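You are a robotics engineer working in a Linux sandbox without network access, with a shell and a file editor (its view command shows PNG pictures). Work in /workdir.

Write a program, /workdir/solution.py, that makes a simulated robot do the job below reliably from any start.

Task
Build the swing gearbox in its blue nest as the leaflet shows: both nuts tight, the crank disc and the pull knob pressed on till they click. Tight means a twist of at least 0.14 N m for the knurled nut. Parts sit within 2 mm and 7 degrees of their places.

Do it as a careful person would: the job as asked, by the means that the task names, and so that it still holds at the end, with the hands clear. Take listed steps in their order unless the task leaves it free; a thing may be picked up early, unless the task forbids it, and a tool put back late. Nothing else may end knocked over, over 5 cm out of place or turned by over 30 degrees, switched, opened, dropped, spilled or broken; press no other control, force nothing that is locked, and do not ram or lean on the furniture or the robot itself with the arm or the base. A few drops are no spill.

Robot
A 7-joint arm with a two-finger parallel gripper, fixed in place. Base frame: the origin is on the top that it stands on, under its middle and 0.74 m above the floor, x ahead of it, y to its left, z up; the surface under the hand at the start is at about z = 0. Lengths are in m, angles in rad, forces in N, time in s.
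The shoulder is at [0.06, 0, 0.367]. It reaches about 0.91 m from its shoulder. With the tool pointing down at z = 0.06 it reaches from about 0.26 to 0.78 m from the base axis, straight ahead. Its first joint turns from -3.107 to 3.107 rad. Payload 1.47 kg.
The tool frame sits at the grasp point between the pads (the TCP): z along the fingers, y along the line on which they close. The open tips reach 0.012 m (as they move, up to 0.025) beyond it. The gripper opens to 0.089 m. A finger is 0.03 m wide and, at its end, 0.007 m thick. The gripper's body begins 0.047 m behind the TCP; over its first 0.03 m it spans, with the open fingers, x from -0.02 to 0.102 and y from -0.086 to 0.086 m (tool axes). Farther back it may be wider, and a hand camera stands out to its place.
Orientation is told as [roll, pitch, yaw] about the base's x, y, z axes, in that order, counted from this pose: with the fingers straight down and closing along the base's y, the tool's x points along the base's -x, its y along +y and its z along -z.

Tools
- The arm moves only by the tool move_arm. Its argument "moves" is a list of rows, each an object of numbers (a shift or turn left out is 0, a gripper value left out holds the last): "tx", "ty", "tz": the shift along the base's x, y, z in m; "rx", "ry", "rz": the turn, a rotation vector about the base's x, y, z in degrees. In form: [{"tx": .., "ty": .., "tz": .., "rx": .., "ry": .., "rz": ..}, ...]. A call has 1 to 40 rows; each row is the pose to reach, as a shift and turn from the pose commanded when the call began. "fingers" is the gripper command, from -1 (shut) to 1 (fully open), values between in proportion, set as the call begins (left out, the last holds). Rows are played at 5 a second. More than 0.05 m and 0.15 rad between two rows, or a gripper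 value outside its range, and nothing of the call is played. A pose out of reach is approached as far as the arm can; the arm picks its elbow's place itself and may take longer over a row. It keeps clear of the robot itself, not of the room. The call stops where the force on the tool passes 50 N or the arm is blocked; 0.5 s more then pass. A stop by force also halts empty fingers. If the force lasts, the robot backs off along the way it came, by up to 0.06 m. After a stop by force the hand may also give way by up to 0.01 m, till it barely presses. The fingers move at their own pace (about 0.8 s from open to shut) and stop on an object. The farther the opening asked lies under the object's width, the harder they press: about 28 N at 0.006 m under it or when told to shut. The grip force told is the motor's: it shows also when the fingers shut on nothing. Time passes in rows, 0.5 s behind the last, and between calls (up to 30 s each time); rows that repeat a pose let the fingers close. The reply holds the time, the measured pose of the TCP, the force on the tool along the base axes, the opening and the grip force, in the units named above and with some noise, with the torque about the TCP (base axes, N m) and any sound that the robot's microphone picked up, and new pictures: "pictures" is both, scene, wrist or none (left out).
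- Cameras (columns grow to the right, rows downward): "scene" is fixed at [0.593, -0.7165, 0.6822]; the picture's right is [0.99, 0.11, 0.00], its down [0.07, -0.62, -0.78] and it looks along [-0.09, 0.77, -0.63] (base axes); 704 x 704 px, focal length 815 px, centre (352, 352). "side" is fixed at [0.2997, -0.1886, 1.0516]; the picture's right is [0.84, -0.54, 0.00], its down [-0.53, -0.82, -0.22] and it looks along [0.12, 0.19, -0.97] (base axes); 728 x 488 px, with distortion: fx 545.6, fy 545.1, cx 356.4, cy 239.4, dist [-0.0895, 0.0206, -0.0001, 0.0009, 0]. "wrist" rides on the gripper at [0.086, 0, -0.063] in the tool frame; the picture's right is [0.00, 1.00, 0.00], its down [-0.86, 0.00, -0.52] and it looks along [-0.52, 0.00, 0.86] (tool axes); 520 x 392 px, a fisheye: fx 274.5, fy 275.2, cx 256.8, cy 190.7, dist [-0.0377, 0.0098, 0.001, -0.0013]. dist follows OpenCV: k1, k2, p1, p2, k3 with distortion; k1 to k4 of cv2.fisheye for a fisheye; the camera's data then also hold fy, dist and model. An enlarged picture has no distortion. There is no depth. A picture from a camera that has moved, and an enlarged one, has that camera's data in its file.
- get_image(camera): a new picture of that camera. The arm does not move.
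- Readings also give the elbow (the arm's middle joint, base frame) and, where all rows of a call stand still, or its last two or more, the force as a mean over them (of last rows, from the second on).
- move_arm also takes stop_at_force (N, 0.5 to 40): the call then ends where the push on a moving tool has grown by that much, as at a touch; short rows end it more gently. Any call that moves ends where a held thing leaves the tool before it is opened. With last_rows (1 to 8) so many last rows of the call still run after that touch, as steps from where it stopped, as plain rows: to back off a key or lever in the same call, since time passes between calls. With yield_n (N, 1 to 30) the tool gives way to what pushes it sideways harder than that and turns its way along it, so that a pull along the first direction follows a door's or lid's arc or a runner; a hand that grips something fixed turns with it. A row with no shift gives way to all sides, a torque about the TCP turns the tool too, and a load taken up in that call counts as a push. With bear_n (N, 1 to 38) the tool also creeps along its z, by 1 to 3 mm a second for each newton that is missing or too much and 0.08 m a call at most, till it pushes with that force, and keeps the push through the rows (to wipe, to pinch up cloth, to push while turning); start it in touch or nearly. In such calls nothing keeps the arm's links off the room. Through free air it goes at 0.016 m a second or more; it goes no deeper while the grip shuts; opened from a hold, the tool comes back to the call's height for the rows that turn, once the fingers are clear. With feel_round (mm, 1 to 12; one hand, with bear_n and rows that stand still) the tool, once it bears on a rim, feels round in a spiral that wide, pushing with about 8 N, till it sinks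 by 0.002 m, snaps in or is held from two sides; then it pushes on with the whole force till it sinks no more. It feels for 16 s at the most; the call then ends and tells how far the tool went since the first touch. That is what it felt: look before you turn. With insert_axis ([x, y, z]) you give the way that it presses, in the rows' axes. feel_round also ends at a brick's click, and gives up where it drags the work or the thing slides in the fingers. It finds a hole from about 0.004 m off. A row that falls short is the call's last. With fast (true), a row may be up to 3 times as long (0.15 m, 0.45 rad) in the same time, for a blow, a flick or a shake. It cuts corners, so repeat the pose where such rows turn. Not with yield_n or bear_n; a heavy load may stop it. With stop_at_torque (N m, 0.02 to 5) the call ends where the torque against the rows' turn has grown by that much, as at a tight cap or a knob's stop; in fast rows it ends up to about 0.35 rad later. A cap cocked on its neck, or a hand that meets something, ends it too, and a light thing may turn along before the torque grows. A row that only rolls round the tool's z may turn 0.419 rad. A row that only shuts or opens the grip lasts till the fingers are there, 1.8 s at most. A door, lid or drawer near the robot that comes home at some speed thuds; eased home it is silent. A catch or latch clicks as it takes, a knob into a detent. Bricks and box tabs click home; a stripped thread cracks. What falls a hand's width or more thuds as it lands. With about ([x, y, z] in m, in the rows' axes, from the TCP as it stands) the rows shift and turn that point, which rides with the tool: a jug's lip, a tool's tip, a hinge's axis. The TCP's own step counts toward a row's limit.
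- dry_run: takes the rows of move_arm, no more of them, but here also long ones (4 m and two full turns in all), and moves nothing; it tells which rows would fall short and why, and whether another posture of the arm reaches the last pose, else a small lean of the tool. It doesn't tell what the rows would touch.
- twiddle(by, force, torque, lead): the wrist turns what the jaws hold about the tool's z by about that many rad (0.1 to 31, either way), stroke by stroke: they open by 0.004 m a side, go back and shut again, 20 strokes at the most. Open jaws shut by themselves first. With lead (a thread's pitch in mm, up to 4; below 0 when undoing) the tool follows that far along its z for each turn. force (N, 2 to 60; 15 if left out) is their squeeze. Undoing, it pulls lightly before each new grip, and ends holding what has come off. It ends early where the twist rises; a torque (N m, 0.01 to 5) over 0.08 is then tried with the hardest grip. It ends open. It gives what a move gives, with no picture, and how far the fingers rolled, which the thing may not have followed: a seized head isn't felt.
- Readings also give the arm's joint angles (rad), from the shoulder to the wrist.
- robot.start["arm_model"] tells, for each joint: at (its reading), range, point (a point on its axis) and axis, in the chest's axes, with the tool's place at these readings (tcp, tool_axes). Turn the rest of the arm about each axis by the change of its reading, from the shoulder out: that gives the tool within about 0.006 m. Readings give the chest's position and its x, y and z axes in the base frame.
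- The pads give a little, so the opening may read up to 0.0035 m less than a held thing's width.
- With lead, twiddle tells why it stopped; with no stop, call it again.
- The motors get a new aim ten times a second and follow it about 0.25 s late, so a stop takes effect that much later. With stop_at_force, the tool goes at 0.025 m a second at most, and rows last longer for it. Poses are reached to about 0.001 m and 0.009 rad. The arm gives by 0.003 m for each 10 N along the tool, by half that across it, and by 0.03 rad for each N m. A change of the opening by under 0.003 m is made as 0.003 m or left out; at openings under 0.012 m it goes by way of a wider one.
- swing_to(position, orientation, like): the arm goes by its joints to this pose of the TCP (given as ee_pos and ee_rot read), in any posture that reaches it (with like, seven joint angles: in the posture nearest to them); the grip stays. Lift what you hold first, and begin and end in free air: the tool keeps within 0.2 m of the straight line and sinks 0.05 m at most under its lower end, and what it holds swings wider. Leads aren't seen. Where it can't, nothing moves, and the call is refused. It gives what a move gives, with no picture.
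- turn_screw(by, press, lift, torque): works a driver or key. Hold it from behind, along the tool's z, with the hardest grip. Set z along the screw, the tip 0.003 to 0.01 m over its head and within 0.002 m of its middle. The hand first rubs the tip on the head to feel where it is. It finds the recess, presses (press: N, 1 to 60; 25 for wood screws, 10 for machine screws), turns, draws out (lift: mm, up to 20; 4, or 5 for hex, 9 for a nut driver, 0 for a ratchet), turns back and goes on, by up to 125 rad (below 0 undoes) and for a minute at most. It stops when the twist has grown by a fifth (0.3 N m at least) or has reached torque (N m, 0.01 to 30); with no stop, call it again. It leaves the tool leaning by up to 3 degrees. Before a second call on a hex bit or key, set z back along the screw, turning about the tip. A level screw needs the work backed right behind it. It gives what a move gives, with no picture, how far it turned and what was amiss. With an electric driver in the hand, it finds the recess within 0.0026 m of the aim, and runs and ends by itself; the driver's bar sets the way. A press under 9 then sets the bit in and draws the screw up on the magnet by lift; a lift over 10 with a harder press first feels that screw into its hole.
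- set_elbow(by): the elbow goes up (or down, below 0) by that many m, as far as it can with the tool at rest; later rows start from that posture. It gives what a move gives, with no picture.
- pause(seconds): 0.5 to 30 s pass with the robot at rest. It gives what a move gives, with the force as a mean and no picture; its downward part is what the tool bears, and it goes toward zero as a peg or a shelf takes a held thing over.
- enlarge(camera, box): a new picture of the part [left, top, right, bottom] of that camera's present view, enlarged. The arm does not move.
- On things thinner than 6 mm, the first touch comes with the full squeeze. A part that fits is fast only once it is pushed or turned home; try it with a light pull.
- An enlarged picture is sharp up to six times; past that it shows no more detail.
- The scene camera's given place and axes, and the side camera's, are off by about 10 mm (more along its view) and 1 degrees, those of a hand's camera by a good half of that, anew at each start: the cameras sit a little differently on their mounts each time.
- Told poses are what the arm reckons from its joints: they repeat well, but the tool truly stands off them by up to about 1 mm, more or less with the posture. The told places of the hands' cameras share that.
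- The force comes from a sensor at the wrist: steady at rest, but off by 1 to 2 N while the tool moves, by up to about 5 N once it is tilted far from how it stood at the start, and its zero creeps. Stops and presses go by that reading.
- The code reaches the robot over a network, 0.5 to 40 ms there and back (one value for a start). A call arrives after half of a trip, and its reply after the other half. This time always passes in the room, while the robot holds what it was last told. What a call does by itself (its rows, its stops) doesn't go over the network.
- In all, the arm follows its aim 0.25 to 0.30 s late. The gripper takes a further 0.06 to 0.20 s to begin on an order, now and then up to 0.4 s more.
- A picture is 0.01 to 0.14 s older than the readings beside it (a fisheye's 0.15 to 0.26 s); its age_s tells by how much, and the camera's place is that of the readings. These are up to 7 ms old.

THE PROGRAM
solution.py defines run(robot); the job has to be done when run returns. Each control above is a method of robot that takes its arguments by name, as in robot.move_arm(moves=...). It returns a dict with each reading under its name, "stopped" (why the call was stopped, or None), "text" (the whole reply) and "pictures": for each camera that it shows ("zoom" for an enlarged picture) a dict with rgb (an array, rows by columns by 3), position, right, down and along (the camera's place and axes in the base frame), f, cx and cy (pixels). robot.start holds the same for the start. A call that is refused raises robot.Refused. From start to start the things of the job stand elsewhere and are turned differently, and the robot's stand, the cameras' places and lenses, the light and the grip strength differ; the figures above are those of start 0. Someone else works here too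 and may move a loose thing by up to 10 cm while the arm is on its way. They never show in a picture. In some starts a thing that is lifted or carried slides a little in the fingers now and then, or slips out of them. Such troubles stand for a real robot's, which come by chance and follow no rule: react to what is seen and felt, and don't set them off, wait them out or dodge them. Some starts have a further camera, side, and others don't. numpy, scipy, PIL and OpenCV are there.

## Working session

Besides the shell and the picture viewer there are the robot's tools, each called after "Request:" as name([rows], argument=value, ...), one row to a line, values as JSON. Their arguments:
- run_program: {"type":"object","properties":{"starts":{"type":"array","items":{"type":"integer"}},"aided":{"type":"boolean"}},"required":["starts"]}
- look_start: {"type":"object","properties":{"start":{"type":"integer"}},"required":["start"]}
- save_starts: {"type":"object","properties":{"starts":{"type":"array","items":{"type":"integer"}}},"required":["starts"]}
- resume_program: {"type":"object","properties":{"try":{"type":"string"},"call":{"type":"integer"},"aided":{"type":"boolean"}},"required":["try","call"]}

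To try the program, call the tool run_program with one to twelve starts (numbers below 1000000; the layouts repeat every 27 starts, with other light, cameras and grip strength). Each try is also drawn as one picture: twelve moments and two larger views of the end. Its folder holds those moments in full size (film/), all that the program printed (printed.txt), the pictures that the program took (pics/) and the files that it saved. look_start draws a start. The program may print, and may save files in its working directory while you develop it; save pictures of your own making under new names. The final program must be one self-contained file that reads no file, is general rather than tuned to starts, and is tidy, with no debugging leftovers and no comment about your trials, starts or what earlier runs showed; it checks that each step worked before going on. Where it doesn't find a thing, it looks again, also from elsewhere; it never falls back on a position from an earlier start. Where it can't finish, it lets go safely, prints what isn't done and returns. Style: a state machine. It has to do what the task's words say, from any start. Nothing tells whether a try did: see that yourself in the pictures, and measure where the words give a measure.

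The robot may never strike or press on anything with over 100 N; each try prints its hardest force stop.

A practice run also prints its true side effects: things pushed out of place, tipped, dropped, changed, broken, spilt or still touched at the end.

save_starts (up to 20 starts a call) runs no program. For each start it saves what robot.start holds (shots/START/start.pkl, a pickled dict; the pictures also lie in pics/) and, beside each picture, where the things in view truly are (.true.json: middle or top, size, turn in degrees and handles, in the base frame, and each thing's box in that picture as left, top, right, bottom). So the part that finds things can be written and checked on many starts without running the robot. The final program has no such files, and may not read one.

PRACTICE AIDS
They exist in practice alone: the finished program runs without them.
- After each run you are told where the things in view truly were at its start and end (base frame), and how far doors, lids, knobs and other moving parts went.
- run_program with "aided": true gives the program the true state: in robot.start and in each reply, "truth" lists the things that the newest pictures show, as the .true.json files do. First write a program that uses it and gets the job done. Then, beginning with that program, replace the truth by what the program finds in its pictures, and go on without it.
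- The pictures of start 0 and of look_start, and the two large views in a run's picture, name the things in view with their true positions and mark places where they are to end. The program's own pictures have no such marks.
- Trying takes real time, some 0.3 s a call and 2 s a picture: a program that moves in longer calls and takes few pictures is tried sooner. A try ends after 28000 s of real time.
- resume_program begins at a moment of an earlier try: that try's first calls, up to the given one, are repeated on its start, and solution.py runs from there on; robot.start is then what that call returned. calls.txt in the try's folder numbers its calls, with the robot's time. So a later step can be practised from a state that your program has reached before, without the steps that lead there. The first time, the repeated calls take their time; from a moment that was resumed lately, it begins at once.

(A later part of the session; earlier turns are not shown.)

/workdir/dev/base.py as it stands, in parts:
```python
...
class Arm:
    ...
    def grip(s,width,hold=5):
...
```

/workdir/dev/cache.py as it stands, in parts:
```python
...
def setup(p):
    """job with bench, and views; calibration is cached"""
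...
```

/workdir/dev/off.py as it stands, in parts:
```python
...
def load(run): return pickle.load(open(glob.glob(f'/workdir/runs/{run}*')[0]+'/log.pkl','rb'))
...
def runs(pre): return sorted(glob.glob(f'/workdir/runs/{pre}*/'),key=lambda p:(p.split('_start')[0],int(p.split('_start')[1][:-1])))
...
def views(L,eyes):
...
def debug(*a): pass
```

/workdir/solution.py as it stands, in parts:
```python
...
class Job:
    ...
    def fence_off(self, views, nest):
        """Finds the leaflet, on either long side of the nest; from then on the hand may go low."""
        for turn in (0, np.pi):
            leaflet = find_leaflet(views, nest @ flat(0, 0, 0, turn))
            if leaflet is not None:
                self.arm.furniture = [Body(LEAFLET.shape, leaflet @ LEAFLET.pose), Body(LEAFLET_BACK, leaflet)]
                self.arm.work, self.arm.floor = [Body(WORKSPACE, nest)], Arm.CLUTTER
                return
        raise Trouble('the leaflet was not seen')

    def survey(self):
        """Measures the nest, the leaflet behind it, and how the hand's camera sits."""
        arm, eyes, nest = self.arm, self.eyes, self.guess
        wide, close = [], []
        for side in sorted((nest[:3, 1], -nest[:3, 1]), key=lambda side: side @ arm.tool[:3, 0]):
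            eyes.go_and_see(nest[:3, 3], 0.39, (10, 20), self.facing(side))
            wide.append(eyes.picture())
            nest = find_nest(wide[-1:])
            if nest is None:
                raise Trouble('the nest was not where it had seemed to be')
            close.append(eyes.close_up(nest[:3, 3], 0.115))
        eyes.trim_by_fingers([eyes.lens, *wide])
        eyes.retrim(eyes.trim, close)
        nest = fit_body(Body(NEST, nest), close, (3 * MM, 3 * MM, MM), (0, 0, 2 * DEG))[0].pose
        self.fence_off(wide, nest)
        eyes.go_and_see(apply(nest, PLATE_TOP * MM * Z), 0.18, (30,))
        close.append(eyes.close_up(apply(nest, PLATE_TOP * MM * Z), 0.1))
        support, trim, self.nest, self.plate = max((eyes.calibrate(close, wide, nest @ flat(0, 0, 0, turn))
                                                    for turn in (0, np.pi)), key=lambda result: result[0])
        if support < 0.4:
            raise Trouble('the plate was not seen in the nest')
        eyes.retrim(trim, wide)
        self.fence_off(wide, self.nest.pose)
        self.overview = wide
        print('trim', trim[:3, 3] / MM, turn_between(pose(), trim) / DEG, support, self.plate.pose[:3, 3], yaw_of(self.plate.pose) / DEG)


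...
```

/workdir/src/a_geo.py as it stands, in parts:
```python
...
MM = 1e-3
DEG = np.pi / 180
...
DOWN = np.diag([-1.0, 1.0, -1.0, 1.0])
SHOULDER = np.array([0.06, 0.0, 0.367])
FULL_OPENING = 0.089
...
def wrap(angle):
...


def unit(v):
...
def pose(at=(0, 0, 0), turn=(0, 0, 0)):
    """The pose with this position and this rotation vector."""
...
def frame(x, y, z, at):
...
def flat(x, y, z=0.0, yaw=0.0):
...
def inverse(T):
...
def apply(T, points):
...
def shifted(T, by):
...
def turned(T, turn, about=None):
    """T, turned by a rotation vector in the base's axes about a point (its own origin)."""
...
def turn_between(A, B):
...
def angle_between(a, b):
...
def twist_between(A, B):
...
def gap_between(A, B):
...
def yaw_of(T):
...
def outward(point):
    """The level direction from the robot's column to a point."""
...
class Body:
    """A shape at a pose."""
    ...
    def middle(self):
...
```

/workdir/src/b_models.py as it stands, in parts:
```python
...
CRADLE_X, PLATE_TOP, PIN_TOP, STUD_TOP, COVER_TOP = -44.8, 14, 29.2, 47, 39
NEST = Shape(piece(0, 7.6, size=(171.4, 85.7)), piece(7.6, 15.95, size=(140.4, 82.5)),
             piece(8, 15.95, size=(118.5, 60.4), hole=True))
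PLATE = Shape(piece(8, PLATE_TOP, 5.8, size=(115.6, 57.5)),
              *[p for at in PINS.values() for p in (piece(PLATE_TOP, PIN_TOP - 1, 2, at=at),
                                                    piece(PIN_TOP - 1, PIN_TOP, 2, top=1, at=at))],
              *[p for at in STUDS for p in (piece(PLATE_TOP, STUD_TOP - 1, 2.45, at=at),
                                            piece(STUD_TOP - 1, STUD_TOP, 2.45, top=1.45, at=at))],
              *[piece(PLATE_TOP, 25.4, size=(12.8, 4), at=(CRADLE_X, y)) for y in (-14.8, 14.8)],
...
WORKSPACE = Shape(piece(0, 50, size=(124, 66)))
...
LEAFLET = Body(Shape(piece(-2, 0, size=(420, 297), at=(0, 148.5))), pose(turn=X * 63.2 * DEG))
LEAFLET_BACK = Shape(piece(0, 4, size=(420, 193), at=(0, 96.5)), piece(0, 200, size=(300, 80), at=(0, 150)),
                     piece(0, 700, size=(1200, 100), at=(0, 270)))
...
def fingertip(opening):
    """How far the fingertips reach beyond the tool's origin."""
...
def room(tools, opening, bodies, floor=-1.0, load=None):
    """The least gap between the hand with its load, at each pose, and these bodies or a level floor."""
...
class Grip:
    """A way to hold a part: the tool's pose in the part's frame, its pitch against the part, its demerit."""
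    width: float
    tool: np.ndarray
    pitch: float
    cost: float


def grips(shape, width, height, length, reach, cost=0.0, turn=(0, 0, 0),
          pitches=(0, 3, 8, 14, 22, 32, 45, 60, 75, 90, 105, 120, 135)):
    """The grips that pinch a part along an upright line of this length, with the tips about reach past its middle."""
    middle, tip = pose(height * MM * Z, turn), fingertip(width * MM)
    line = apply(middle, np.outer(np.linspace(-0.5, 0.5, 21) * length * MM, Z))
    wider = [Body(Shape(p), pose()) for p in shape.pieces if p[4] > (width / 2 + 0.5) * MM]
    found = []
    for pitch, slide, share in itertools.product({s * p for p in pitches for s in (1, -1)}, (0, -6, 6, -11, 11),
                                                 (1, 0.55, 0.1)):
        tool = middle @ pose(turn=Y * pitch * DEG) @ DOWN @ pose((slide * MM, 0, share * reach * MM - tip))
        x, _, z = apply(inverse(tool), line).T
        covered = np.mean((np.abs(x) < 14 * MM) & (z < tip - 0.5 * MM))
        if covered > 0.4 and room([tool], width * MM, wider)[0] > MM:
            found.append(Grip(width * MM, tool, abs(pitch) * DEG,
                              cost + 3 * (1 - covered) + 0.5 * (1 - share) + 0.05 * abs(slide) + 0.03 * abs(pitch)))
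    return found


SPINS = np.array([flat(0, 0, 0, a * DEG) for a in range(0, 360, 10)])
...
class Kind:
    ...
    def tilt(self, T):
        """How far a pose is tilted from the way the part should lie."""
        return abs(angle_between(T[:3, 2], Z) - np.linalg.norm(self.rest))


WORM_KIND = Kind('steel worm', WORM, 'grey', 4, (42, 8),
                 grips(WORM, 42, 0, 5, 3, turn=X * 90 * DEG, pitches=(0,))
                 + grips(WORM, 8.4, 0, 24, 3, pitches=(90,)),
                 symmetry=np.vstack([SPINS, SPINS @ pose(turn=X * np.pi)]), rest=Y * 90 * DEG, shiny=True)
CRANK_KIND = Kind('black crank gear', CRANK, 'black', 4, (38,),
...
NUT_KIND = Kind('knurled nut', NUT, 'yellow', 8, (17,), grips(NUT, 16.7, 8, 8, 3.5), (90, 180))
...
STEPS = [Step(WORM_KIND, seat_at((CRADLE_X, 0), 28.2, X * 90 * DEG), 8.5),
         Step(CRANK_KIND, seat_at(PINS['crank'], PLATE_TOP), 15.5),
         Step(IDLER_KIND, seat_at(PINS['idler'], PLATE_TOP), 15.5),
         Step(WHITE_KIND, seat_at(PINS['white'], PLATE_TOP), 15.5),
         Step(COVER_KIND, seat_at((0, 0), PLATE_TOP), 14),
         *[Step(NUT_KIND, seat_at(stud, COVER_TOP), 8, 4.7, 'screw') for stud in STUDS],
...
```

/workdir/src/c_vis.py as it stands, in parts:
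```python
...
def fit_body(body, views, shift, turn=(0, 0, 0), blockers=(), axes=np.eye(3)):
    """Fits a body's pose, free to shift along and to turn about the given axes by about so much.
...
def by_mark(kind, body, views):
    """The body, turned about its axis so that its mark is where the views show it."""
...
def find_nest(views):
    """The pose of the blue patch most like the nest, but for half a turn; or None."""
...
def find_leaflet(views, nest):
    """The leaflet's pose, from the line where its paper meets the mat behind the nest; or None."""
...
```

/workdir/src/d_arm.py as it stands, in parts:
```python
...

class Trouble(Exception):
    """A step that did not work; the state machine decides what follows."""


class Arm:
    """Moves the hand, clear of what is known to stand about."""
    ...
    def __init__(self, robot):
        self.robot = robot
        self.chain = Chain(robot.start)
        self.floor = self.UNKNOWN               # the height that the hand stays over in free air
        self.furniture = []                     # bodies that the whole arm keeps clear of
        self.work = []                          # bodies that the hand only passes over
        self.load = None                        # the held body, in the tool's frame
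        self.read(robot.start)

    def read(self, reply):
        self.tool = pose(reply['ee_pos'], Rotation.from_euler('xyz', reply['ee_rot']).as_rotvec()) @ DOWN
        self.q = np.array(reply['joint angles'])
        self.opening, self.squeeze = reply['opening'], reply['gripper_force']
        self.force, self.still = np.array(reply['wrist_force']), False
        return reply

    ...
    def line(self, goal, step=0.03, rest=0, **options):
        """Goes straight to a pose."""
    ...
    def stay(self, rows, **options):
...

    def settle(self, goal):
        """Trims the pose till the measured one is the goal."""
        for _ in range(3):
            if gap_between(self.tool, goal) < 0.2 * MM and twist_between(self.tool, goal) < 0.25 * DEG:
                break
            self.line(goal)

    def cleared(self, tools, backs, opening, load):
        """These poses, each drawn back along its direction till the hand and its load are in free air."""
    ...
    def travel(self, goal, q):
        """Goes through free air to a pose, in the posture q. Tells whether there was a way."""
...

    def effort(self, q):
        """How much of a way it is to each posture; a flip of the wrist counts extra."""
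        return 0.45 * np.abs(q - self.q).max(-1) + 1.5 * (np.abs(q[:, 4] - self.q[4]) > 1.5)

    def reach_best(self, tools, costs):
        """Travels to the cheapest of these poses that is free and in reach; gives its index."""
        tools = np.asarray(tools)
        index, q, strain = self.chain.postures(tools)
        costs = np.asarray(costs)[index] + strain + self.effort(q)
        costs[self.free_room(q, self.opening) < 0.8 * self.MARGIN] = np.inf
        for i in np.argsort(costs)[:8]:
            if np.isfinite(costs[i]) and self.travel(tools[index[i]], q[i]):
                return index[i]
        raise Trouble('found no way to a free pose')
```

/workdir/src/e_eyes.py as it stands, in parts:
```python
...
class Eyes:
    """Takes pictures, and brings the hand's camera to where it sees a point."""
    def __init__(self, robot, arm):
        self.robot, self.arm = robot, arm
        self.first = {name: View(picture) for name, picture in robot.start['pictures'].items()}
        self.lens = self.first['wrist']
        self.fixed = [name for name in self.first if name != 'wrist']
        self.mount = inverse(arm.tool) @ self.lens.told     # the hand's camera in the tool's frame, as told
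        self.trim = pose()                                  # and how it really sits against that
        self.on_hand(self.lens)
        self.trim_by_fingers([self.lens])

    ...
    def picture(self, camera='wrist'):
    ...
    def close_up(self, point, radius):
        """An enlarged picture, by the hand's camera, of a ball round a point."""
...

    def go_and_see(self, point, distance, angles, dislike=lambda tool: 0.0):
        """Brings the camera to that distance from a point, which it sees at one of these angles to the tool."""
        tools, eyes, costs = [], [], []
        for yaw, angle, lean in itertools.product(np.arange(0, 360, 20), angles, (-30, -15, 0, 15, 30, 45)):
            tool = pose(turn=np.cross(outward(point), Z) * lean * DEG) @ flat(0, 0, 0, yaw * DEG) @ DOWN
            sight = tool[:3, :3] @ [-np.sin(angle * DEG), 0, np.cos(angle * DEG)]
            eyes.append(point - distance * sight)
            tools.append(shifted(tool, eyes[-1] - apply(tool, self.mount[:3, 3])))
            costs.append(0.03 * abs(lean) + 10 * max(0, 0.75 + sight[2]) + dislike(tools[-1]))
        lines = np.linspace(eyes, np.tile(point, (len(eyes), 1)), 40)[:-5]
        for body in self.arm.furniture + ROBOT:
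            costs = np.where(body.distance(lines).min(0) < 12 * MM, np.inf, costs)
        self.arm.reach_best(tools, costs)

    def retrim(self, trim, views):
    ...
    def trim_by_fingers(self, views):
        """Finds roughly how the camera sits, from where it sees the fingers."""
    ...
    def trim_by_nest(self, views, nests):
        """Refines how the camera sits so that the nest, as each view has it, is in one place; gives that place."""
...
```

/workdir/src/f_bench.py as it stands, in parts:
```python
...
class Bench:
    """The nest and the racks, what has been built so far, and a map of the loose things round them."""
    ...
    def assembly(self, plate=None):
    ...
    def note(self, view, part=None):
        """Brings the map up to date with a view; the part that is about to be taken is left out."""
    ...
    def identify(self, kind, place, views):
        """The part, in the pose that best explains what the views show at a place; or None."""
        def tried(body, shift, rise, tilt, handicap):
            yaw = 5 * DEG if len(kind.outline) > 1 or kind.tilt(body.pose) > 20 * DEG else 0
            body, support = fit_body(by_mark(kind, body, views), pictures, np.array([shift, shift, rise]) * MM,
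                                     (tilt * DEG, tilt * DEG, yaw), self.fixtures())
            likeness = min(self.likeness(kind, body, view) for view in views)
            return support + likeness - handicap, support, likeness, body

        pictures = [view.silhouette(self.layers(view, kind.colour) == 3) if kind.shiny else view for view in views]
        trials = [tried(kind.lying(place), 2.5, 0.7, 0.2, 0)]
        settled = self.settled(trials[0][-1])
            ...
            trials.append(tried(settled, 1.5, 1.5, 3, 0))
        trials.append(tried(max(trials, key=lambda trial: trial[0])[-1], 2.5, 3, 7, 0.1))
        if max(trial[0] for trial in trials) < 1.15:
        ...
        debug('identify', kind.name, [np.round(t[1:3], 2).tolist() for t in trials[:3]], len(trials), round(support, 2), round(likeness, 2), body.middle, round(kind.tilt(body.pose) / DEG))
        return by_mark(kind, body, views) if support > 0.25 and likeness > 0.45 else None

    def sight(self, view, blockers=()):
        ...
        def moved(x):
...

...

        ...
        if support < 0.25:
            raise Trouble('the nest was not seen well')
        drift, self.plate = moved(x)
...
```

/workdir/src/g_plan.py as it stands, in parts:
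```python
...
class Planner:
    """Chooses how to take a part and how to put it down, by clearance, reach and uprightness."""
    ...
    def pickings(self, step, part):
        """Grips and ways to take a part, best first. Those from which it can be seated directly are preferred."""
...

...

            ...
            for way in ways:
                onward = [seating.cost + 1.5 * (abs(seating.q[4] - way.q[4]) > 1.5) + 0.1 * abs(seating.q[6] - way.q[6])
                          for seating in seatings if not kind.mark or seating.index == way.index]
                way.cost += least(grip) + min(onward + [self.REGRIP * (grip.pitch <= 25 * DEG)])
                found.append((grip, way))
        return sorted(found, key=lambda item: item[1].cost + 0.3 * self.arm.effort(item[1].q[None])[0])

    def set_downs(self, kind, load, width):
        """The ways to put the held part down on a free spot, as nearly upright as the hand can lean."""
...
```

```bash
cd /workdir && python - <<'E'
p='src/f_bench.py'; s=open(p).read()
s=s.replace("2.5, 3, 7, 0.1))","2.5, 3, 7, 0.26 / len(views)))")
s=s.replace("if len(kind.outline) > 1 or kind.tilt(body.pose) > 20 * DEG else 0","if kind.mark or angle_between(body.pose[:3, 2], Z) > 20 * DEG else 0")
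s=s.replace("if support > 0.25 and likeness > 0.45 else None","if support + likeness > 0.9 and likeness > 0.45 else None")
open(p,'w').write(s)

p='src/b_models.py'; s=open(p).read()
s=s.replace('''        return abs(angle_between(T[:3, 2], Z) - np.linalg.norm(self.rest))
''','''        return abs(angle_between(T[:3, 2], Z) - np.linalg.norm(self.rest))

    def misturn(self, a, b=0):
        """The demerit of seating the part in the symmetric turn a when its mark asks for the turn b."""
        angle = abs(wrap((a - b) * 2 * np.pi / len(self.symmetry))) if self.mark else 0.0
        return 0.15 * angle / DEG if angle < 25 * DEG else np.inf
''')
open(p,'w').write(s)

p='src/g_plan.py'; s=open(p).read()
s=s.replace('''                onward = [seating.cost + 1.5 * (abs(seating.q[4] - way.q[4]) > 1.5) + 0.1 * abs(seating.q[6] - way.q[6])
                          for seating in seatings if not kind.mark or seating.index == way.index]
''','''                onward = [seating.cost + kind.misturn(seating.index, way.index) + 0.3 * effort(way.q, seating.q)
                          for seating in seatings]
''')
s=s.replace("0.3 * self.arm.effort(item[1].q[None])[0])","0.3 * effort(self.arm.q, item[1].q))")
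s=s.replace('''    def set_downs(''','''    def pressings(self, cap, height, opening, spins):
        """The ways to set the fingertips on the top of a cap; if the hand must lean, it leans across their edge."""
        top = apply(cap.pose, height * Z)
        goals = [turned(flat(*top, yaw_of(cap.pose)) @ spin, np.cross(outward(top), Z) * lean * DEG)
                 @ DOWN @ pose(-fingertip(opening) * Z) for lean in (0, 4, 8, 12) for spin in spins]
        ways = self.ways(goals, (opening,), self.bench.assembly(), upward=True)
        for way in ways:
            way.cost += 20 * abs(way.goal[2, 0])
        return ways

    def set_downs(''')
open(p,'w').write(s)

p='src/d_arm.py'; s=open(p).read()
a=s.index("    def effort(self, q)"); b=s.index("    def reach_best")
s=s[:a]+s[b:]
s=s.replace("strain + self.effort(q)","strain + effort(self.q, q)")
s=s.replace('''class Trouble(Exception):''','''def effort(start, end):
    """How much of a way it is from one posture to another; a flip of the wrist counts extra."""
    return 0.45 * np.abs(end - start).max(-1) + 3 * (np.abs(end[..., 4] - start[..., 4]) > 1.5)


class Trouble(Exception):''')
s=s.replace('''        self.read(robot.start)

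''','''        self.clicked = False                    # whether a click has been heard since this was last cleared
        self.read(robot.start)

''',1)
s=s.replace('''        self.force, self.still = np.array(reply['wrist_force']), False
''','''        self.clicked |= any(sound in str(reply.get('heard')) for sound in ('snap', 'click'))
        self.still = False
''')
s=s.replace('''        self.opening, self.squeeze = reply['opening'], reply['gripper_force']
''','''        self.opening = reply['opening']
''')
s=s.replace('''    def settle(self, goal):''','''    def open_to(self, opening):
        if abs(opening - self.opening) > 2 * MM:
            self.stay(1, opening=opening)

    def feel_to(self, goal, near, step=0.005):
        """Goes straight for a pose till it meets something; a stop farther off than near is tried once more."""
        for _ in range(2):
            stopped = self.line(goal, step, stop_at_force=3.5)['stopped']
            if not stopped or gap_between(self.tool, goal) < near or self.dropped():
                break
        return stopped

    def dropped(self):
        return self.load is not None and self.opening < 2.5 * MM

    def rise(self, direction=Z):
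        """Draws the hand back into free air. A held thing that resists is let go."""
        for _ in range(3):
            goal = self.cleared([self.tool], direction, self.opening, self.load)[0]
            if gap_between(self.tool, goal) < 1.5 * MM:
                break
            stopped = self.line(goal, 0.012, **({} if self.load is None else {'stop_at_force': 12}))['stopped']
            if stopped and self.load is not None and not self.dropped():
                self.load = None
                self.open_to(self.opening + 7 * MM)
                raise Trouble('the part would not come up')

    def settle(self, goal):''')
s=s.replace('''    def reach_best(self''','''    def take(self, ways):
        """Travels to the start of the best of these ways that it can get to; gives that way, or None."""
        for way in sorted(ways, key=lambda way: way.cost + 0.3 * effort(self.q, way.q))[:6]:
            if self.travel(way.before, way.q):
                return way
        return None

    def reach_best(self''')
open(p,'w').write(s)
E
cat > src/h_job.py <<'E'


# ---------------------------------------------------------------- the job

class Job:
    """The state machine. Each state is a method that gives the next state, or raises Trouble."""

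    PATIENCE = 10                               # so many troubles are borne in one step

    def __init__(self, robot):
        self.robot = robot
        self.arm = Arm(robot)
        self.eyes = Eyes(robot, self.arm)
        self.bench = self.planner = None
        self.steps = list(STEPS)                # what is still to be done
        self.troubles = 0
        self.overview = []                      # the first wide views of the bench
        self.leads, self.dismissed = [], []     # places to look at for the part, and those that were in vain
        self.emptied = []                       # places that parts have been taken from
        self.lookouts = []                      # points to take wide views of when the leads run out
        self.place, self.views = None, []       # where the part was last seen, and the views of it
        self.part = self.grip = self.way = self.goal = None
        self.fastened = False

    @property
    def step(self):
        return self.steps[0]

    @property
    def kind(self):
        return self.step.kind

    def run(self):
        state = self.start
        while state and self.troubles < self.PATIENCE + 3:
            debug('STATE', state.__name__)
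            try:
                state = state()
            except (Trouble, self.robot.Refused) as trouble:
                print(f'{state.__name__}: {trouble}')
                self.troubles += 1
                state = self.recover if self.troubles < self.PATIENCE else self.give_up
        if self.steps:
            print('Not done:', ', '.join(step.kind.name for step in self.steps))
        else:
            print('The gearbox is built.')

    # -- getting to know the bench

    def start(self):
        arm = self.arm
        arm.line(shifted(arm.tool, Z * max(0.0, arm.floor + 0.03 - arm.tool[2, 3])), opening=FULL_OPENING)
        self.place = find_nest(self.eyes.first.values())
        return self.search_nest if self.place is None else self.survey

    def search_nest(self):
        """Looks for the nest from high up, each time from elsewhere."""
        bearing = (0, 55, -55)[self.troubles % 3] * DEG
        self.eyes.go_and_see(apply(flat(SHOULDER[0], 0, 0, bearing), 0.45 * X), 0.42, (10, 20))
        self.place = find_nest([self.eyes.picture(camera) for camera in self.eyes.first])
        if self.place is None:
            raise Trouble('the nest was not seen')
        return self.survey

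    def survey(self):
        """Measures the nest and its plate, the leaflet behind them, and how the hand's camera sits."""
        arm, eyes, nest = self.arm, self.eyes, self.place
        wide, close = [], []
        for side in sorted((nest[:3, 1], -nest[:3, 1]), key=lambda side: side @ arm.tool[:3, 0]):
            eyes.go_and_see(nest[:3, 3], 0.39, (10, 20), side)
            wide.append(eyes.picture())
            nest = find_nest(wide[-1:])
            if nest is None:
                raise Trouble('the nest was not where it had seemed to be')
            close.append(eyes.close_up(nest[:3, 3], 0.115))
        eyes.trim_by_fingers([eyes.lens, *wide])
        eyes.retrim(eyes.trim, close)
        nest = fit_body(Body(NEST, nest), close, (3 * MM, 3 * MM, MM), (0, 0, 2 * DEG))[0].pose
        self.fence_off(wide, nest)

        eyes.go_and_see(apply(nest, PLATE_TOP * MM * Z), 0.18, (30,))
        close.append(eyes.close_up(apply(nest, PLATE_TOP * MM * Z), 0.1))
        eyes.trim_by_fingers([eyes.lens, *wide, close[-1]])
        eyes.retrim(eyes.trim, close)
        nest = eyes.trim_by_nest(close, [fit_body(Body(NEST, nest), [view], np.array([4, 4, 3]) * MM,
                                                  np.array([0.6, 0.6, 2]) * DEG)[0].pose for view in close])
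        eyes.retrim(eyes.trim, wide)
        plate, support = max((fit_body(Body(PLATE, nest @ spin), close, np.array([0.7, 0.7, 0.2]) * MM,
                                       (0, 0, 0.6 * DEG), [Body(NEST, nest)]) for spin in SPINS[::18]),
                             key=lambda result: result[1])
        if support < 0.42:
            raise Trouble('the plate was not seen in the nest')
        nest = min(nest @ SPINS[::18], key=lambda T: twist_between(T, plate.pose))
        debug('survey', round(support, 2), nest[:3, 3], yaw_of(nest) / DEG, apply(inverse(nest), plate.pose[:3, 3]) / MM, eyes.trim[:3, 3] / MM)
        self.fence_off(wide, nest)
        self.bench = Bench(nest, plate.pose, arm.furniture)
        self.planner, self.overview = Planner(arm, self.bench), wide
        for view in wide:
            self.bench.note(view)
        return self.begin_step

    def fence_off(self, views, nest):
        """Finds the leaflet, on either long side of the nest; from then on the hand may go low."""
        for spin in SPINS[::18]:
            leaflet = find_leaflet(views, nest @ spin)
            if leaflet is not None:
                self.arm.furniture = [Body(LEAFLET.shape, leaflet @ LEAFLET.pose), Body(LEAFLET_BACK, leaflet)]
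                self.arm.work, self.arm.floor = [Body(WORKSPACE, nest)], Arm.CLUTTER
                return
        raise Trouble('the leaflet was not seen')

    # -- finding a part

    def begin_step(self):
        if not self.steps:
            return self.finish
        debug('STEP', self.kind.name)
        self.troubles, self.fastened = 0, False
        leads = [lead for lead in self.bench.leads(self.kind, self.overview)
                 if all(gap_between(lead, place) > 0.015 for place in self.emptied)]
        return self.seek(leads[:1], (leads + [self.bench.plate])[0][:3, 3])

    def seek(self, leads, near):
        """Sets out the search: these leads, then wide views of a point, of the nest and of all round it."""
        nest = self.bench.nest.pose
        ring = [apply(nest, (x, y, 0)) for x, y in [(0.3, 0.05), (0.3, -0.2), (0, -0.25), (-0.3, -0.2), (-0.3, 0.05)]]
        self.leads, self.dismissed = leads, []
        self.lookouts = [(near * [1, 1, 0], None), (nest[:3, 3], nest[:3, 1]), (nest[:3, 3], -nest[:3, 1]),
                         *[(point, None) for point in ring]]
        return self.find

    def look_round(self):
        """Takes the next wide view, for new leads."""
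        if not self.lookouts:
            self.troubles += 3
            raise Trouble(f'the {self.kind.name} was not found')
        point, facing = self.lookouts.pop(0)
        if self.eyes.try_to_see(point, 0.33, (10, 20), facing):
            view = self.eyes.picture()
            self.bench.note(view)
            self.leads = [lead for lead in self.bench.leads(self.kind, [view])
                          if all(gap_between(lead, place) > 0.012 for place in self.dismissed)][:2]
        return self.find

    def find(self):
        """Looks closely at the next lead."""
        if not self.leads:
            return self.look_round
        kind, lead = self.kind, self.leads.pop(0)
        self.dismissed.append(lead)
        centre = apply(lead, kind.face * MM * Z)
        if not self.eyes.try_to_see(centre, 0.19, (5, 12)):
            return self.find
        self.views = [self.eyes.close_up(centre, 0.055 + 0.6 * kind.shape.radius)]
        for self.place in self.bench.leads(kind, self.views, 0.3)[:2]:
            self.part = self.bench.identify(kind, self.place, self.views)
            if self.part is not None:
                self.bench.note(self.views[0], self.part)
                return self.approach
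        return self.find

    # -- taking it

    def approach(self):
        """Brings the open hand near the part, and measures the part again from there."""
        arm, kind = self.arm, self.kind
        for self.grip, self.way in self.planner.pickings(self.step, self.part)[:6]:
            arm.open_to(self.grip.width + Planner.SLACK)
            if arm.travel(self.way.before, self.way.q):
                break
        else:
            raise Trouble(f'there is no way to take the {kind.name}')
        debug('grip', self.grip.width, round(self.grip.pitch / DEG), round(self.grip.cost, 2), round(self.way.cost, 2), self.way.q)
        self.views.append(self.eyes.close_up(self.part.middle, kind.shape.radius + 0.015))
        self.part = self.bench.identify(kind, self.place, self.views)
        if self.part is None:
            raise Trouble(f'the {kind.name} is no longer where it was')
        self.goal = min(self.part.pose @ kind.symmetry @ self.grip.tool, key=lambda T: twist_between(T, self.way.goal))
        as_planned = gap_between(self.goal, self.way.goal) < 3.5 * MM and twist_between(self.goal, self.way.goal) < 6 * DEG
        return self.grasp if as_planned or len(self.views) > 3 else self.approach

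    def grasp(self):
        """Goes down round the part, pinches it and lifts it."""
        arm, width = self.arm, self.grip.width
        goal = shifted(self.goal, Z * max(0.0, 0.7 * MM - room([self.goal], width, [], 0.0)[0]))
        arm.settle(shifted(goal, self.way.before[:3, 3] - self.way.goal[:3, 3]))
        if not arm.feel_to(goal, 1.5 * MM):
            arm.settle(goal)
        elif gap_between(arm.tool, goal) > 2 * MM:
            raise Trouble(f'the fingers met something beside the {self.kind.name}')
        arm.stay(1, opening=0.0)
        if not -4 * MM < arm.opening - width < 2 * MM:
            raise Trouble(f'the fingers did not close on the {self.kind.name}')
        held = inverse(arm.tool) @ self.part.pose
        arm.load = Body(self.kind.shape, shifted(held, -Y * apply(held, self.grip.middle)[1]))
        self.emptied.append(self.place)
        arm.rise()
        return self.carry

    def carry(self):
        """Brings the part over its seat, or goes on to put it down for a better grip."""
        self.check_hold()
        self.way = self.arm.take(self.seatings())
        return self.set_down if self.way is None else self.aim

    def check_hold(self):
        if self.arm.dropped():
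            raise Trouble(f'the {self.kind.name} slipped out of the fingers')

    def seatings(self):
        ways = self.planner.seatings(self.step, inverse(self.arm.load.pose), self.grip.width)
        for way in ways:
            way.cost += self.kind.misturn(way.index)
        return [way for way in ways if np.isfinite(way.cost)]

    def measure_load(self):
        """Measures how the part lies in the fingers; gives it where it now is."""
        arm = self.arm
        self.check_hold()
        expected = Body(arm.load.shape, arm.tool @ arm.load.pose)
        view = self.eyes.close_up(expected.middle, expected.shape.radius + 0.01)
        self.check_hold()
        expected = Body(arm.load.shape, arm.tool @ arm.load.pose)
        trials = [(*fit_body(expected, [view], np.array(shift) * MM, np.array(turn) * DEG, axes=arm.tool[:3, :3]), handicap)
                  for shift, turn, handicap in [((0.6, 0.3, 0.8), (0.6, 0.8, 2), 0), ((2, 0.3, 4), (0.6, 7, 2), 0.1)]]
        held, support, _ = max(trials, key=lambda trial: trial[1] - trial[2])
        debug('held', [(round(t[1], 2), np.round(apply(inverse(arm.tool), t[0].middle) / MM - arm.load.middle / MM, 1), np.round(arm.tool[:3, :3].T @ turn_between(expected.pose, t[0].pose) / DEG, 1)) for t in trials])
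        arm.load = Body(held.shape, inverse(arm.tool) @ held.pose)
        return held

    def set_down(self):
        """Puts the part down on a free spot, to take it anew."""
        self.troubles += 1
        self.put_down()
        if self.troubles >= self.PATIENCE:
            return self.give_up
        return self.seek([self.place], self.place[:3, 3])

    def put_down(self):
        arm = self.arm
        self.measure_load()
        way = arm.take(self.planner.set_downs(self.kind, arm.load, self.grip.width))
        if way is None:
            raise Trouble(f'there is no free spot for the {self.kind.name}')
        self.check_hold()
        arm.feel_to(shifted(way.goal, 6 * MM * Z), 0.0)
        arm.feel_to(shifted(way.goal, -4 * MM * Z), 6 * MM, 2 * MM)
        self.place = flat(*apply(arm.tool, arm.load.middle)[:2])
        self.let_go(-arm.tool[:3, 2])

    def let_go(self, direction=Z):
        self.arm.load = None
        self.arm.open_to(self.arm.opening + 8 * MM)
        self.arm.rise(direction)

    # -- seating it

    def sight(self, blocker):
        centre = apply(self.bench.plate, 0.025 * Z)
        view = self.eyes.close_up(centre, 0.085)
        return view, *self.bench.sight(view, [blocker])

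    def aim(self):
        """Measures the held part and its seat with the one camera, and lines them up."""
        arm, step = self.arm, self.step
        held = self.measure_load()
        ways = [way for way in self.seatings() if twist_between(way.goal, arm.tool) < 22 * DEG
                and abs(way.q[4] - arm.q[4]) < 1]
        if not ways:
            return self.set_down
        self.way = min(ways, key=lambda way: way.cost + 0.05 * twist_between(way.goal, arm.tool) / DEG)
        _, plate, _ = self.sight(held)
        self.goal = (shifted(plate @ step.seat, step.landing * MM * Z) @ self.kind.symmetry[self.way.index]
                     @ inverse(arm.load.pose))
        arm.settle(arm.cleared([self.goal], Z, arm.opening, arm.load)[0])
        return self.insert

    def insert(self):
        """Lowers the part till it bears; if that is too early, it feels round for the way in."""
        arm, step, goal = self.arm, self.step, self.goal
        self.check_hold()
        arm.clicked = False
        entry = shifted(goal, (step.entry - step.landing + 2.5) * MM * Z)
        if not arm.feel_to(entry, 0.0):
            arm.settle(entry)
            arm.feel_to(shifted(goal, -3.5 * MM * Z), 5 * MM, 2 * MM)
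        self.check_hold()
        debug('height', round((arm.tool[2, 3] - goal[2, 3]) / MM, 1), np.round((arm.tool[:2, 3] - goal[:2, 3]) / MM, 1))
        if arm.tool[2, 3] - goal[2, 3] > 1.7 * MM:
            arm.stay(3, bear_n=8, feel_round=3, insert_axis=[0, 0, -1])
            self.check_hold()
            debug('height', round((arm.tool[2, 3] - goal[2, 3]) / MM, 1), np.round((arm.tool[:2, 3] - goal[:2, 3]) / MM, 1))
        if arm.tool[2, 3] - goal[2, 3] > 1.7 * MM:
            raise Trouble(f'the {self.kind.name} did not go into its place')
        if step.fastening == 'screw':
            return self.tighten
        self.let_go()
        return self.check

    def tighten(self):
        """Runs the nut down its stud till the twist has risen."""
        arm, upright = self.arm, self.arm.tool
        arm.load = None
        for _ in range(6):
            reply = arm.read(self.robot.twiddle(by=20, force=15, torque=0.19, lead=0.8))
            self.fastened = 'torque' in str(reply['stopped'])
            if self.fastened:
                break
            roll = Rotation.from_matrix((inverse(upright) @ arm.tool)[:3, :3]).as_rotvec()[2]
            arm.settle(shifted(upright @ flat(0, 0, 0, roll), Z * (arm.tool[2, 3] - upright[2, 3])))
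        arm.rise()
        return self.check

    def press(self):
        """Presses the cap on from above, ever harder till it clicks. The fingers straddle a crank pin."""
        arm, kind = self.arm, self.kind
        opening, spins = (11 * MM, SPINS[::18]) if kind.mark else (0.0, SPINS)
        height = self.kind.shape.pieces[self.kind.shape.pieces[:, 4] > 5 * MM, 7].max()
        arm.open_to(opening)
        arm.line(shifted(arm.tool, 0.02 * Z))
        ways = self.planner.pressings(self.part, height, opening, spins)
        for way in ways:
            way.before = shifted(way.goal, 0.015 * Z)
        way = arm.take(ways)
        if way is None:
            raise Trouble(f'there is no way to press on the {kind.name}')
        arm.feel_to(shifted(way.goal, -4 * MM * Z), 6 * MM, 2 * MM)
        for force in (12, 24, 38, 38):
            if not arm.clicked:
                arm.stay(10, bear_n=force, insert_axis=[0, 0, -1])
        self.fastened = arm.clicked
        arm.line(shifted(way.goal, 0.035 * Z))
        if not self.fastened:
            self.troubles += 3
        return self.check

    def check(self):
        """Looks whether the part sits in its place."""
        step, kind, bench = self.step, self.kind, self.bench
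        view, plate, _ = self.sight(Body(kind.shape, bench.plate @ step.seat))
        seat = plate @ step.seat
        self.part, support = fit_body(by_mark(kind, Body(kind.shape, seat), [view]), [view], np.array([0.4, 0.4, 2]) * MM,
                                      np.array([1.5, 1.5, 1.5]) * DEG, bench.assembly(plate))
        off = self.part.pose[:3, 3] - seat[:3, 3]
        tilt = angle_between(self.part.pose[:3, 2], seat[:3, 2])
        debug('check', round(support, 2), np.round(off / MM, 1), round(tilt / DEG, 1), self.fastened)
        if support < 0.22 or np.linalg.norm(off[:2]) > 1.6 * MM or tilt > 5 * DEG or off[2] > (1.5 + step.landing) * MM:
            raise Trouble(f'the {kind.name} does not sit in its place')
        if step.fastening == 'press' and not (self.fastened or self.arm.clicked):
            return self.press if self.troubles < self.PATIENCE else self.give_up
        if step.fastening == 'screw' and not self.fastened:
            raise Trouble('the nut is not tight')
        bench.built.append(Body(kind.shape, step.seat))
        self.arm.work.append(bench.assembly()[-1])
        self.steps.pop(0)
        return self.begin_step

    # -- ending, well or badly

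    def recover(self):
        """Gets the hand into free air, and goes on with what it holds or looks for the part again."""
        arm = self.arm
        if self.bench is None:
            return self.search_nest
        if not self.steps:
            return None
        if arm.load is not None and not arm.dropped():
            arm.rise()
            return self.carry if self.troubles % 3 else self.set_down
        near = apply(arm.tool, fingertip(arm.opening) * Z)
        self.let_go()
        return self.seek([], near)

    def give_up(self):
        """Puts down whatever is held and takes the hand away."""
        if self.arm.load is not None and not self.arm.dropped():
            self.arm.rise()
            self.put_down()
        return self.finish

    def finish(self):
        self.let_go()
        self.arm.line(shifted(self.arm.tool, 0.06 * Z))
        self.arm.open_to(FULL_OPENING)


def run(robot):
    Job(robot).run()
E
python - <<'E'
p='/workdir/src/e_eyes.py'; s=open(p).read()
s=s.replace('''    def go_and_see(self, point, distance, angles, dislike=lambda tool: 0.0):
        """Brings the camera to that distance from a point, which it sees at one of these angles to the tool."""
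''','''    def try_to_see(self, point, distance, angles, facing=None):
        """Brings the camera to that distance from a point, which it sees at one of these angles to the tool.

        The camera looks along facing as nearly as it can. Tells whether there was a way.
        """
''')
s=s.replace("+ dislike(tools[-1]))","\n                         + (0 if facing is None else 8 * (1 + unit(tool[:3, 0] * [1, 1, 0]) @ facing)))").replace("sight[2]) \n","sight[2])\n")
s=s.replace('''        self.arm.reach_best(tools, costs)
''','''        return self.arm.reach_best(tools, costs)

    def go_and_see(self, *where):
        if not self.try_to_see(*where):
            raise Trouble('there is no way to a good view')
''')
s=s.replace("        self.fixed = [name for name in self.first if name != 'wrist']\n","")
open(p,'w').write(s)
p='/workdir/src/d_arm.py'; s=open(p).read()
s=s.replace("free and in reach; gives its index.","free and in reach. Tells whether there was a way.")
a=s.index("        for i in np.argsort(costs)[:8]:")
s=s[:a]+"        return any(np.isfinite(costs[i]) and self.travel(tools[index[i]], q[i]) for i in np.argsort(costs)[:8])\n"
open(p,'w').write(s)
p='/workdir/src/b_models.py'; s=open(p).read()
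s=s.replace('''    """A way to hold a part: the tool's pose in the part's frame, its pitch against the part, its demerit."""
    width: float
''','''    """A way to hold a part. The point pinched and the tool's pose are in the part's frame."""
    width: float
    middle: np.ndarray
''').replace("Grip(width * MM, tool,","Grip(width * MM, middle[:3, 3], tool,")
open(p,'w').write(s)
E
cat > dev/t_plan.py <<'E'
from dev.cache import *
for p in runs('011')[int(sys.argv[1])::2]:
    j,V=setup(p); b=j.bench; pl=Planner(j.arm,b); print(p[-8:-1])
    for v in j.overview: b.note(v)
    P=list(zip(V[5::2],V[6::2]))
    for st in STEPS:
        k=st.kind; A,B=next(x for x in P if KN[x[0].tag[0]['name']] is k); P=[x for x in P if x[0] is not A]
        part=b.identify(k,b.leads(k,[A],0.3)[0] if k is not NUT_KIND else min(b.leads(k,[A],0.3),key=lambda P:np.linalg.norm(P[:2,3]-A.tag[0]['centre'][:2])),[A]); b.note(A,part); t0=time.time()
        F=pl.pickings(st,part); dt=time.time()-t0
        if not F: print('  ',k.name,'NO WAY',dt)
        else:
            g,w=F[0]; S=pl.seatings(st,g.tool,g.width); s=S[0] if S else None
            if w.cost>2.2 or dt>3 or not s: print(f"   {k.name[:12]:12s} w{g.width/MM:.0f} p{g.pitch/DEG:.0f} gc{g.cost:.1f} cost{w.cost:.1f} lean{np.arccos(-w.goal[2,2])/DEG:.0f} q5 {w.q[4]:.1f} | seats {len(S)}",s and f"c{s.cost:.1f} lean{np.arccos(min(1,-s.goal[2,2]))/DEG:.0f} q5 {s.q[4]:.1f} yaw {wrap(yaw_of(s.goal)-yaw_of(b.plate))/DEG:.0f}",f"{dt:.1f}s")
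        b.built.append(Body(k.shape,st.seat)); j.arm.work.append(b.assembly()[-1])
E
(python -m dev.t_plan 0 > /tmp/a.txt 2>&1 & python -m dev.t_plan 1 > /tmp/b.txt 2>&1; wait); cat /tmp/a.txt /tmp/b.txt
```

```text
start30
   steel worm   w42 p0 gc2.0 cost3.2 lean7 q5 -0.1 | seats 30 c0.1 lean0 q5 -0.0 yaw -180 0.3s
   white gear   w9 p3 gc1.5 cost2.5 lean3 q5 0.1 | seats 108 c0.8 lean3 q5 0.1 yaw 10 2.7s
start34
   steel worm NO WAY 0.020812273025512695
   white gear   w9 p8 gc2.2 cost4.7 lean8 q5 0.3 | seats 9 c1.2 lean8 q5 -0.1 yaw 70 5.2s
   pull knob    w19 p3 gc0.6 cost1.4 lean3 q5 -0.1 | seats 66 c0.5 lean3 q5 2.9 yaw 160 3.9s
start37
   steel worm   w42 p0 gc1.6 cost3.6 lean0 q5 0.0 | seats 16 c0.5 lean0 q5 -2.9 yaw 0 0.2s
   yellow idler w12 p0 gc1.0 cost2.9 lean0 q5 0.0 | seats 18 c0.6 lean0 q5 -2.9 yaw -60 1.0s
   white gear   w9 p8 gc1.9 cost3.8 lean8 q5 -0.3 | seats 13 c1.3 lean8 q5 0.1 yaw 70 5.0s
   pull knob    w19 p8 gc0.2 cost1.7 lean8 q5 -0.2 | seats 79 c0.7 lean8 q5 -2.6 yaw -40 4.2s
   crank disc   w25 p0 gc0.4 cost2.3 lean0 q5 -0.0 | seats 24 c0.4 lean0 q5 -2.9 yaw 30 2.2s
start41
   white gear   w9 p3 gc1.5 cost2.5 lean3 q5 0.1 | seats 108 c0.8 lean3 q5 0.1 yaw -170 3.1s
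start43
   white gear   w9 p0 gc1.9 cost2.5 lean0 q5 -0.0 | seats 87 c0.5 lean0 q5 0.0 yaw 60 3.1s
start48
   yellow idler w12 p8 gc2.8 cost4.9 lean8 q5 0.2 | seats 24 c0.5 lean8 q5 -0.3 yaw 120 2.6s
   white gear   w9 p3 gc1.5 cost2.5 lean3 q5 0.1 | seats 108 c0.8 lean3 q5 0.1 yaw -170 3.2s
start33
   steel worm   w42 p0 gc0.4 cost2.4 lean0 q5 0.0 | seats 15 c0.5 lean0 q5 -2.9 yaw 0 0.1s
   black crank  w12 p0 gc0.4 cost2.4 lean0 q5 0.0 | seats 72 c0.6 lean0 q5 -2.9 yaw -110 1.5s
   yellow idler w12 p0 gc1.0 cost2.9 lean0 q5 0.0 | seats 16 c0.6 lean0 q5 -2.9 yaw 120 1.0s
   white gear   w9 p3 gc1.5 cost4.1 lean3 q5 -0.1 | seats 72 c1.2 lean3 q5 -2.9 yaw -10 6.4s
   knurled nut  w17 p0 gc0.4 cost2.2 lean0 q5 -0.0 | seats 39 c0.5 lean0 q5 -2.9 yaw -50 1.1s
   pull knob    w19 p0 gc0.0 cost1.8 lean0 q5 -0.0 | seats 72 c0.5 lean0 q5 -2.9 yaw -50 4.2s
start35
   steel worm   w42 p0 gc1.1 cost7.2 lean0 q5 0.0 | seats 1 c4.6 lean20 q5 2.4 yaw -180 0.3s
   black crank  w12 p0 gc0.4 cost2.4 lean0 q5 -0.1 | seats 62 c0.6 lean0 q5 2.9 yaw -170 1.4s
   yellow idler w12 p0 gc1.0 cost2.9 lean0 q5 -0.1 | seats 12 c0.7 lean0 q5 2.9 yaw -60 1.0s
   white gear   w9 p3 gc1.5 cost4.2 lean3 q5 0.0 | seats 55 c1.3 lean3 q5 -2.9 yaw 110 6.7s
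   cover        w58 p3 gc0.8 cost4.0 lean3 q5 0.1 | seats 2 c1.8 lean3 q5 -2.9 yaw -180 2.6s
   knurled nut  w17 p3 gc0.5 cost2.5 lean3 q5 0.1 | seats 24 c0.5 lean3 q5 2.9 yaw -80 1.4s
   pull knob    w19 p0 gc0.0 cost1.8 lean0 q5 -0.0 | seats 72 c0.6 lean0 q5 2.9 yaw 130 4.1s
start40
   black crank  w12 p45 gc2.8 cost14.1 lean45 q5 0.0 | seats 0 None 5.0s
   white gear   w9 p8 gc1.9 cost3.1 lean8 q5 0.1 | seats 9 c0.6 lean8 q5 0.0 yaw -160 3.9s
   pull knob    w19 p8 gc0.2 cost1.5 lean8 q5 -0.1 | seats 7 c0.7 lean8 q5 -0.1 yaw -40 4.2s
start42
   steel worm   w42 p0 gc0.7 cost5.0 lean0 q5 -0.0 | seats 19 c0.5 lean0 q5 2.9 yaw 0 0.3s
   white gear   w9 p3 gc1.4 cost3.0 lean3 q5 0.1 | seats 17 c1.4 lean3 q5 0.1 yaw 60 5.2s
   knurled nut  w17 p0 gc0.4 cost2.4 lean0 q5 0.1 | seats 38 c0.4 lean0 q5 2.9 yaw -30 1.2s
   pull knob    w19 p3 gc0.4 cost1.2 lean3 q5 0.0 | seats 68 c0.5 lean3 q5 -0.1 yaw 100 3.9s
start45
   steel worm   w42 p0 gc1.1 cost2.5 lean0 q5 -0.0 | seats 25 c0.5 lean0 q5 2.9 yaw 0 0.2s
   white gear   w9 p8 gc2.3 cost3.9 lean8 q5 0.4 | seats 86 c0.8 lean8 q5 -2.9 yaw 10 4.9s
   pull knob    w19 p3 gc0.6 cost1.7 lean3 q5 -0.1 | seats 64 c0.5 lean3 q5 2.9 yaw 170 3.9s
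start52
   white gear   w9 p0 gc1.3 cost2.5 lean0 q5 0.0 | seats 85 c1.2 lean0 q5 -0.0 yaw 60 3.5s
   pull knob    w19 p0 gc0.0 cost1.0 lean0 q5 -2.7 | seats 106 c0.2 lean0 q5 0.0 yaw -50 3.7s
```

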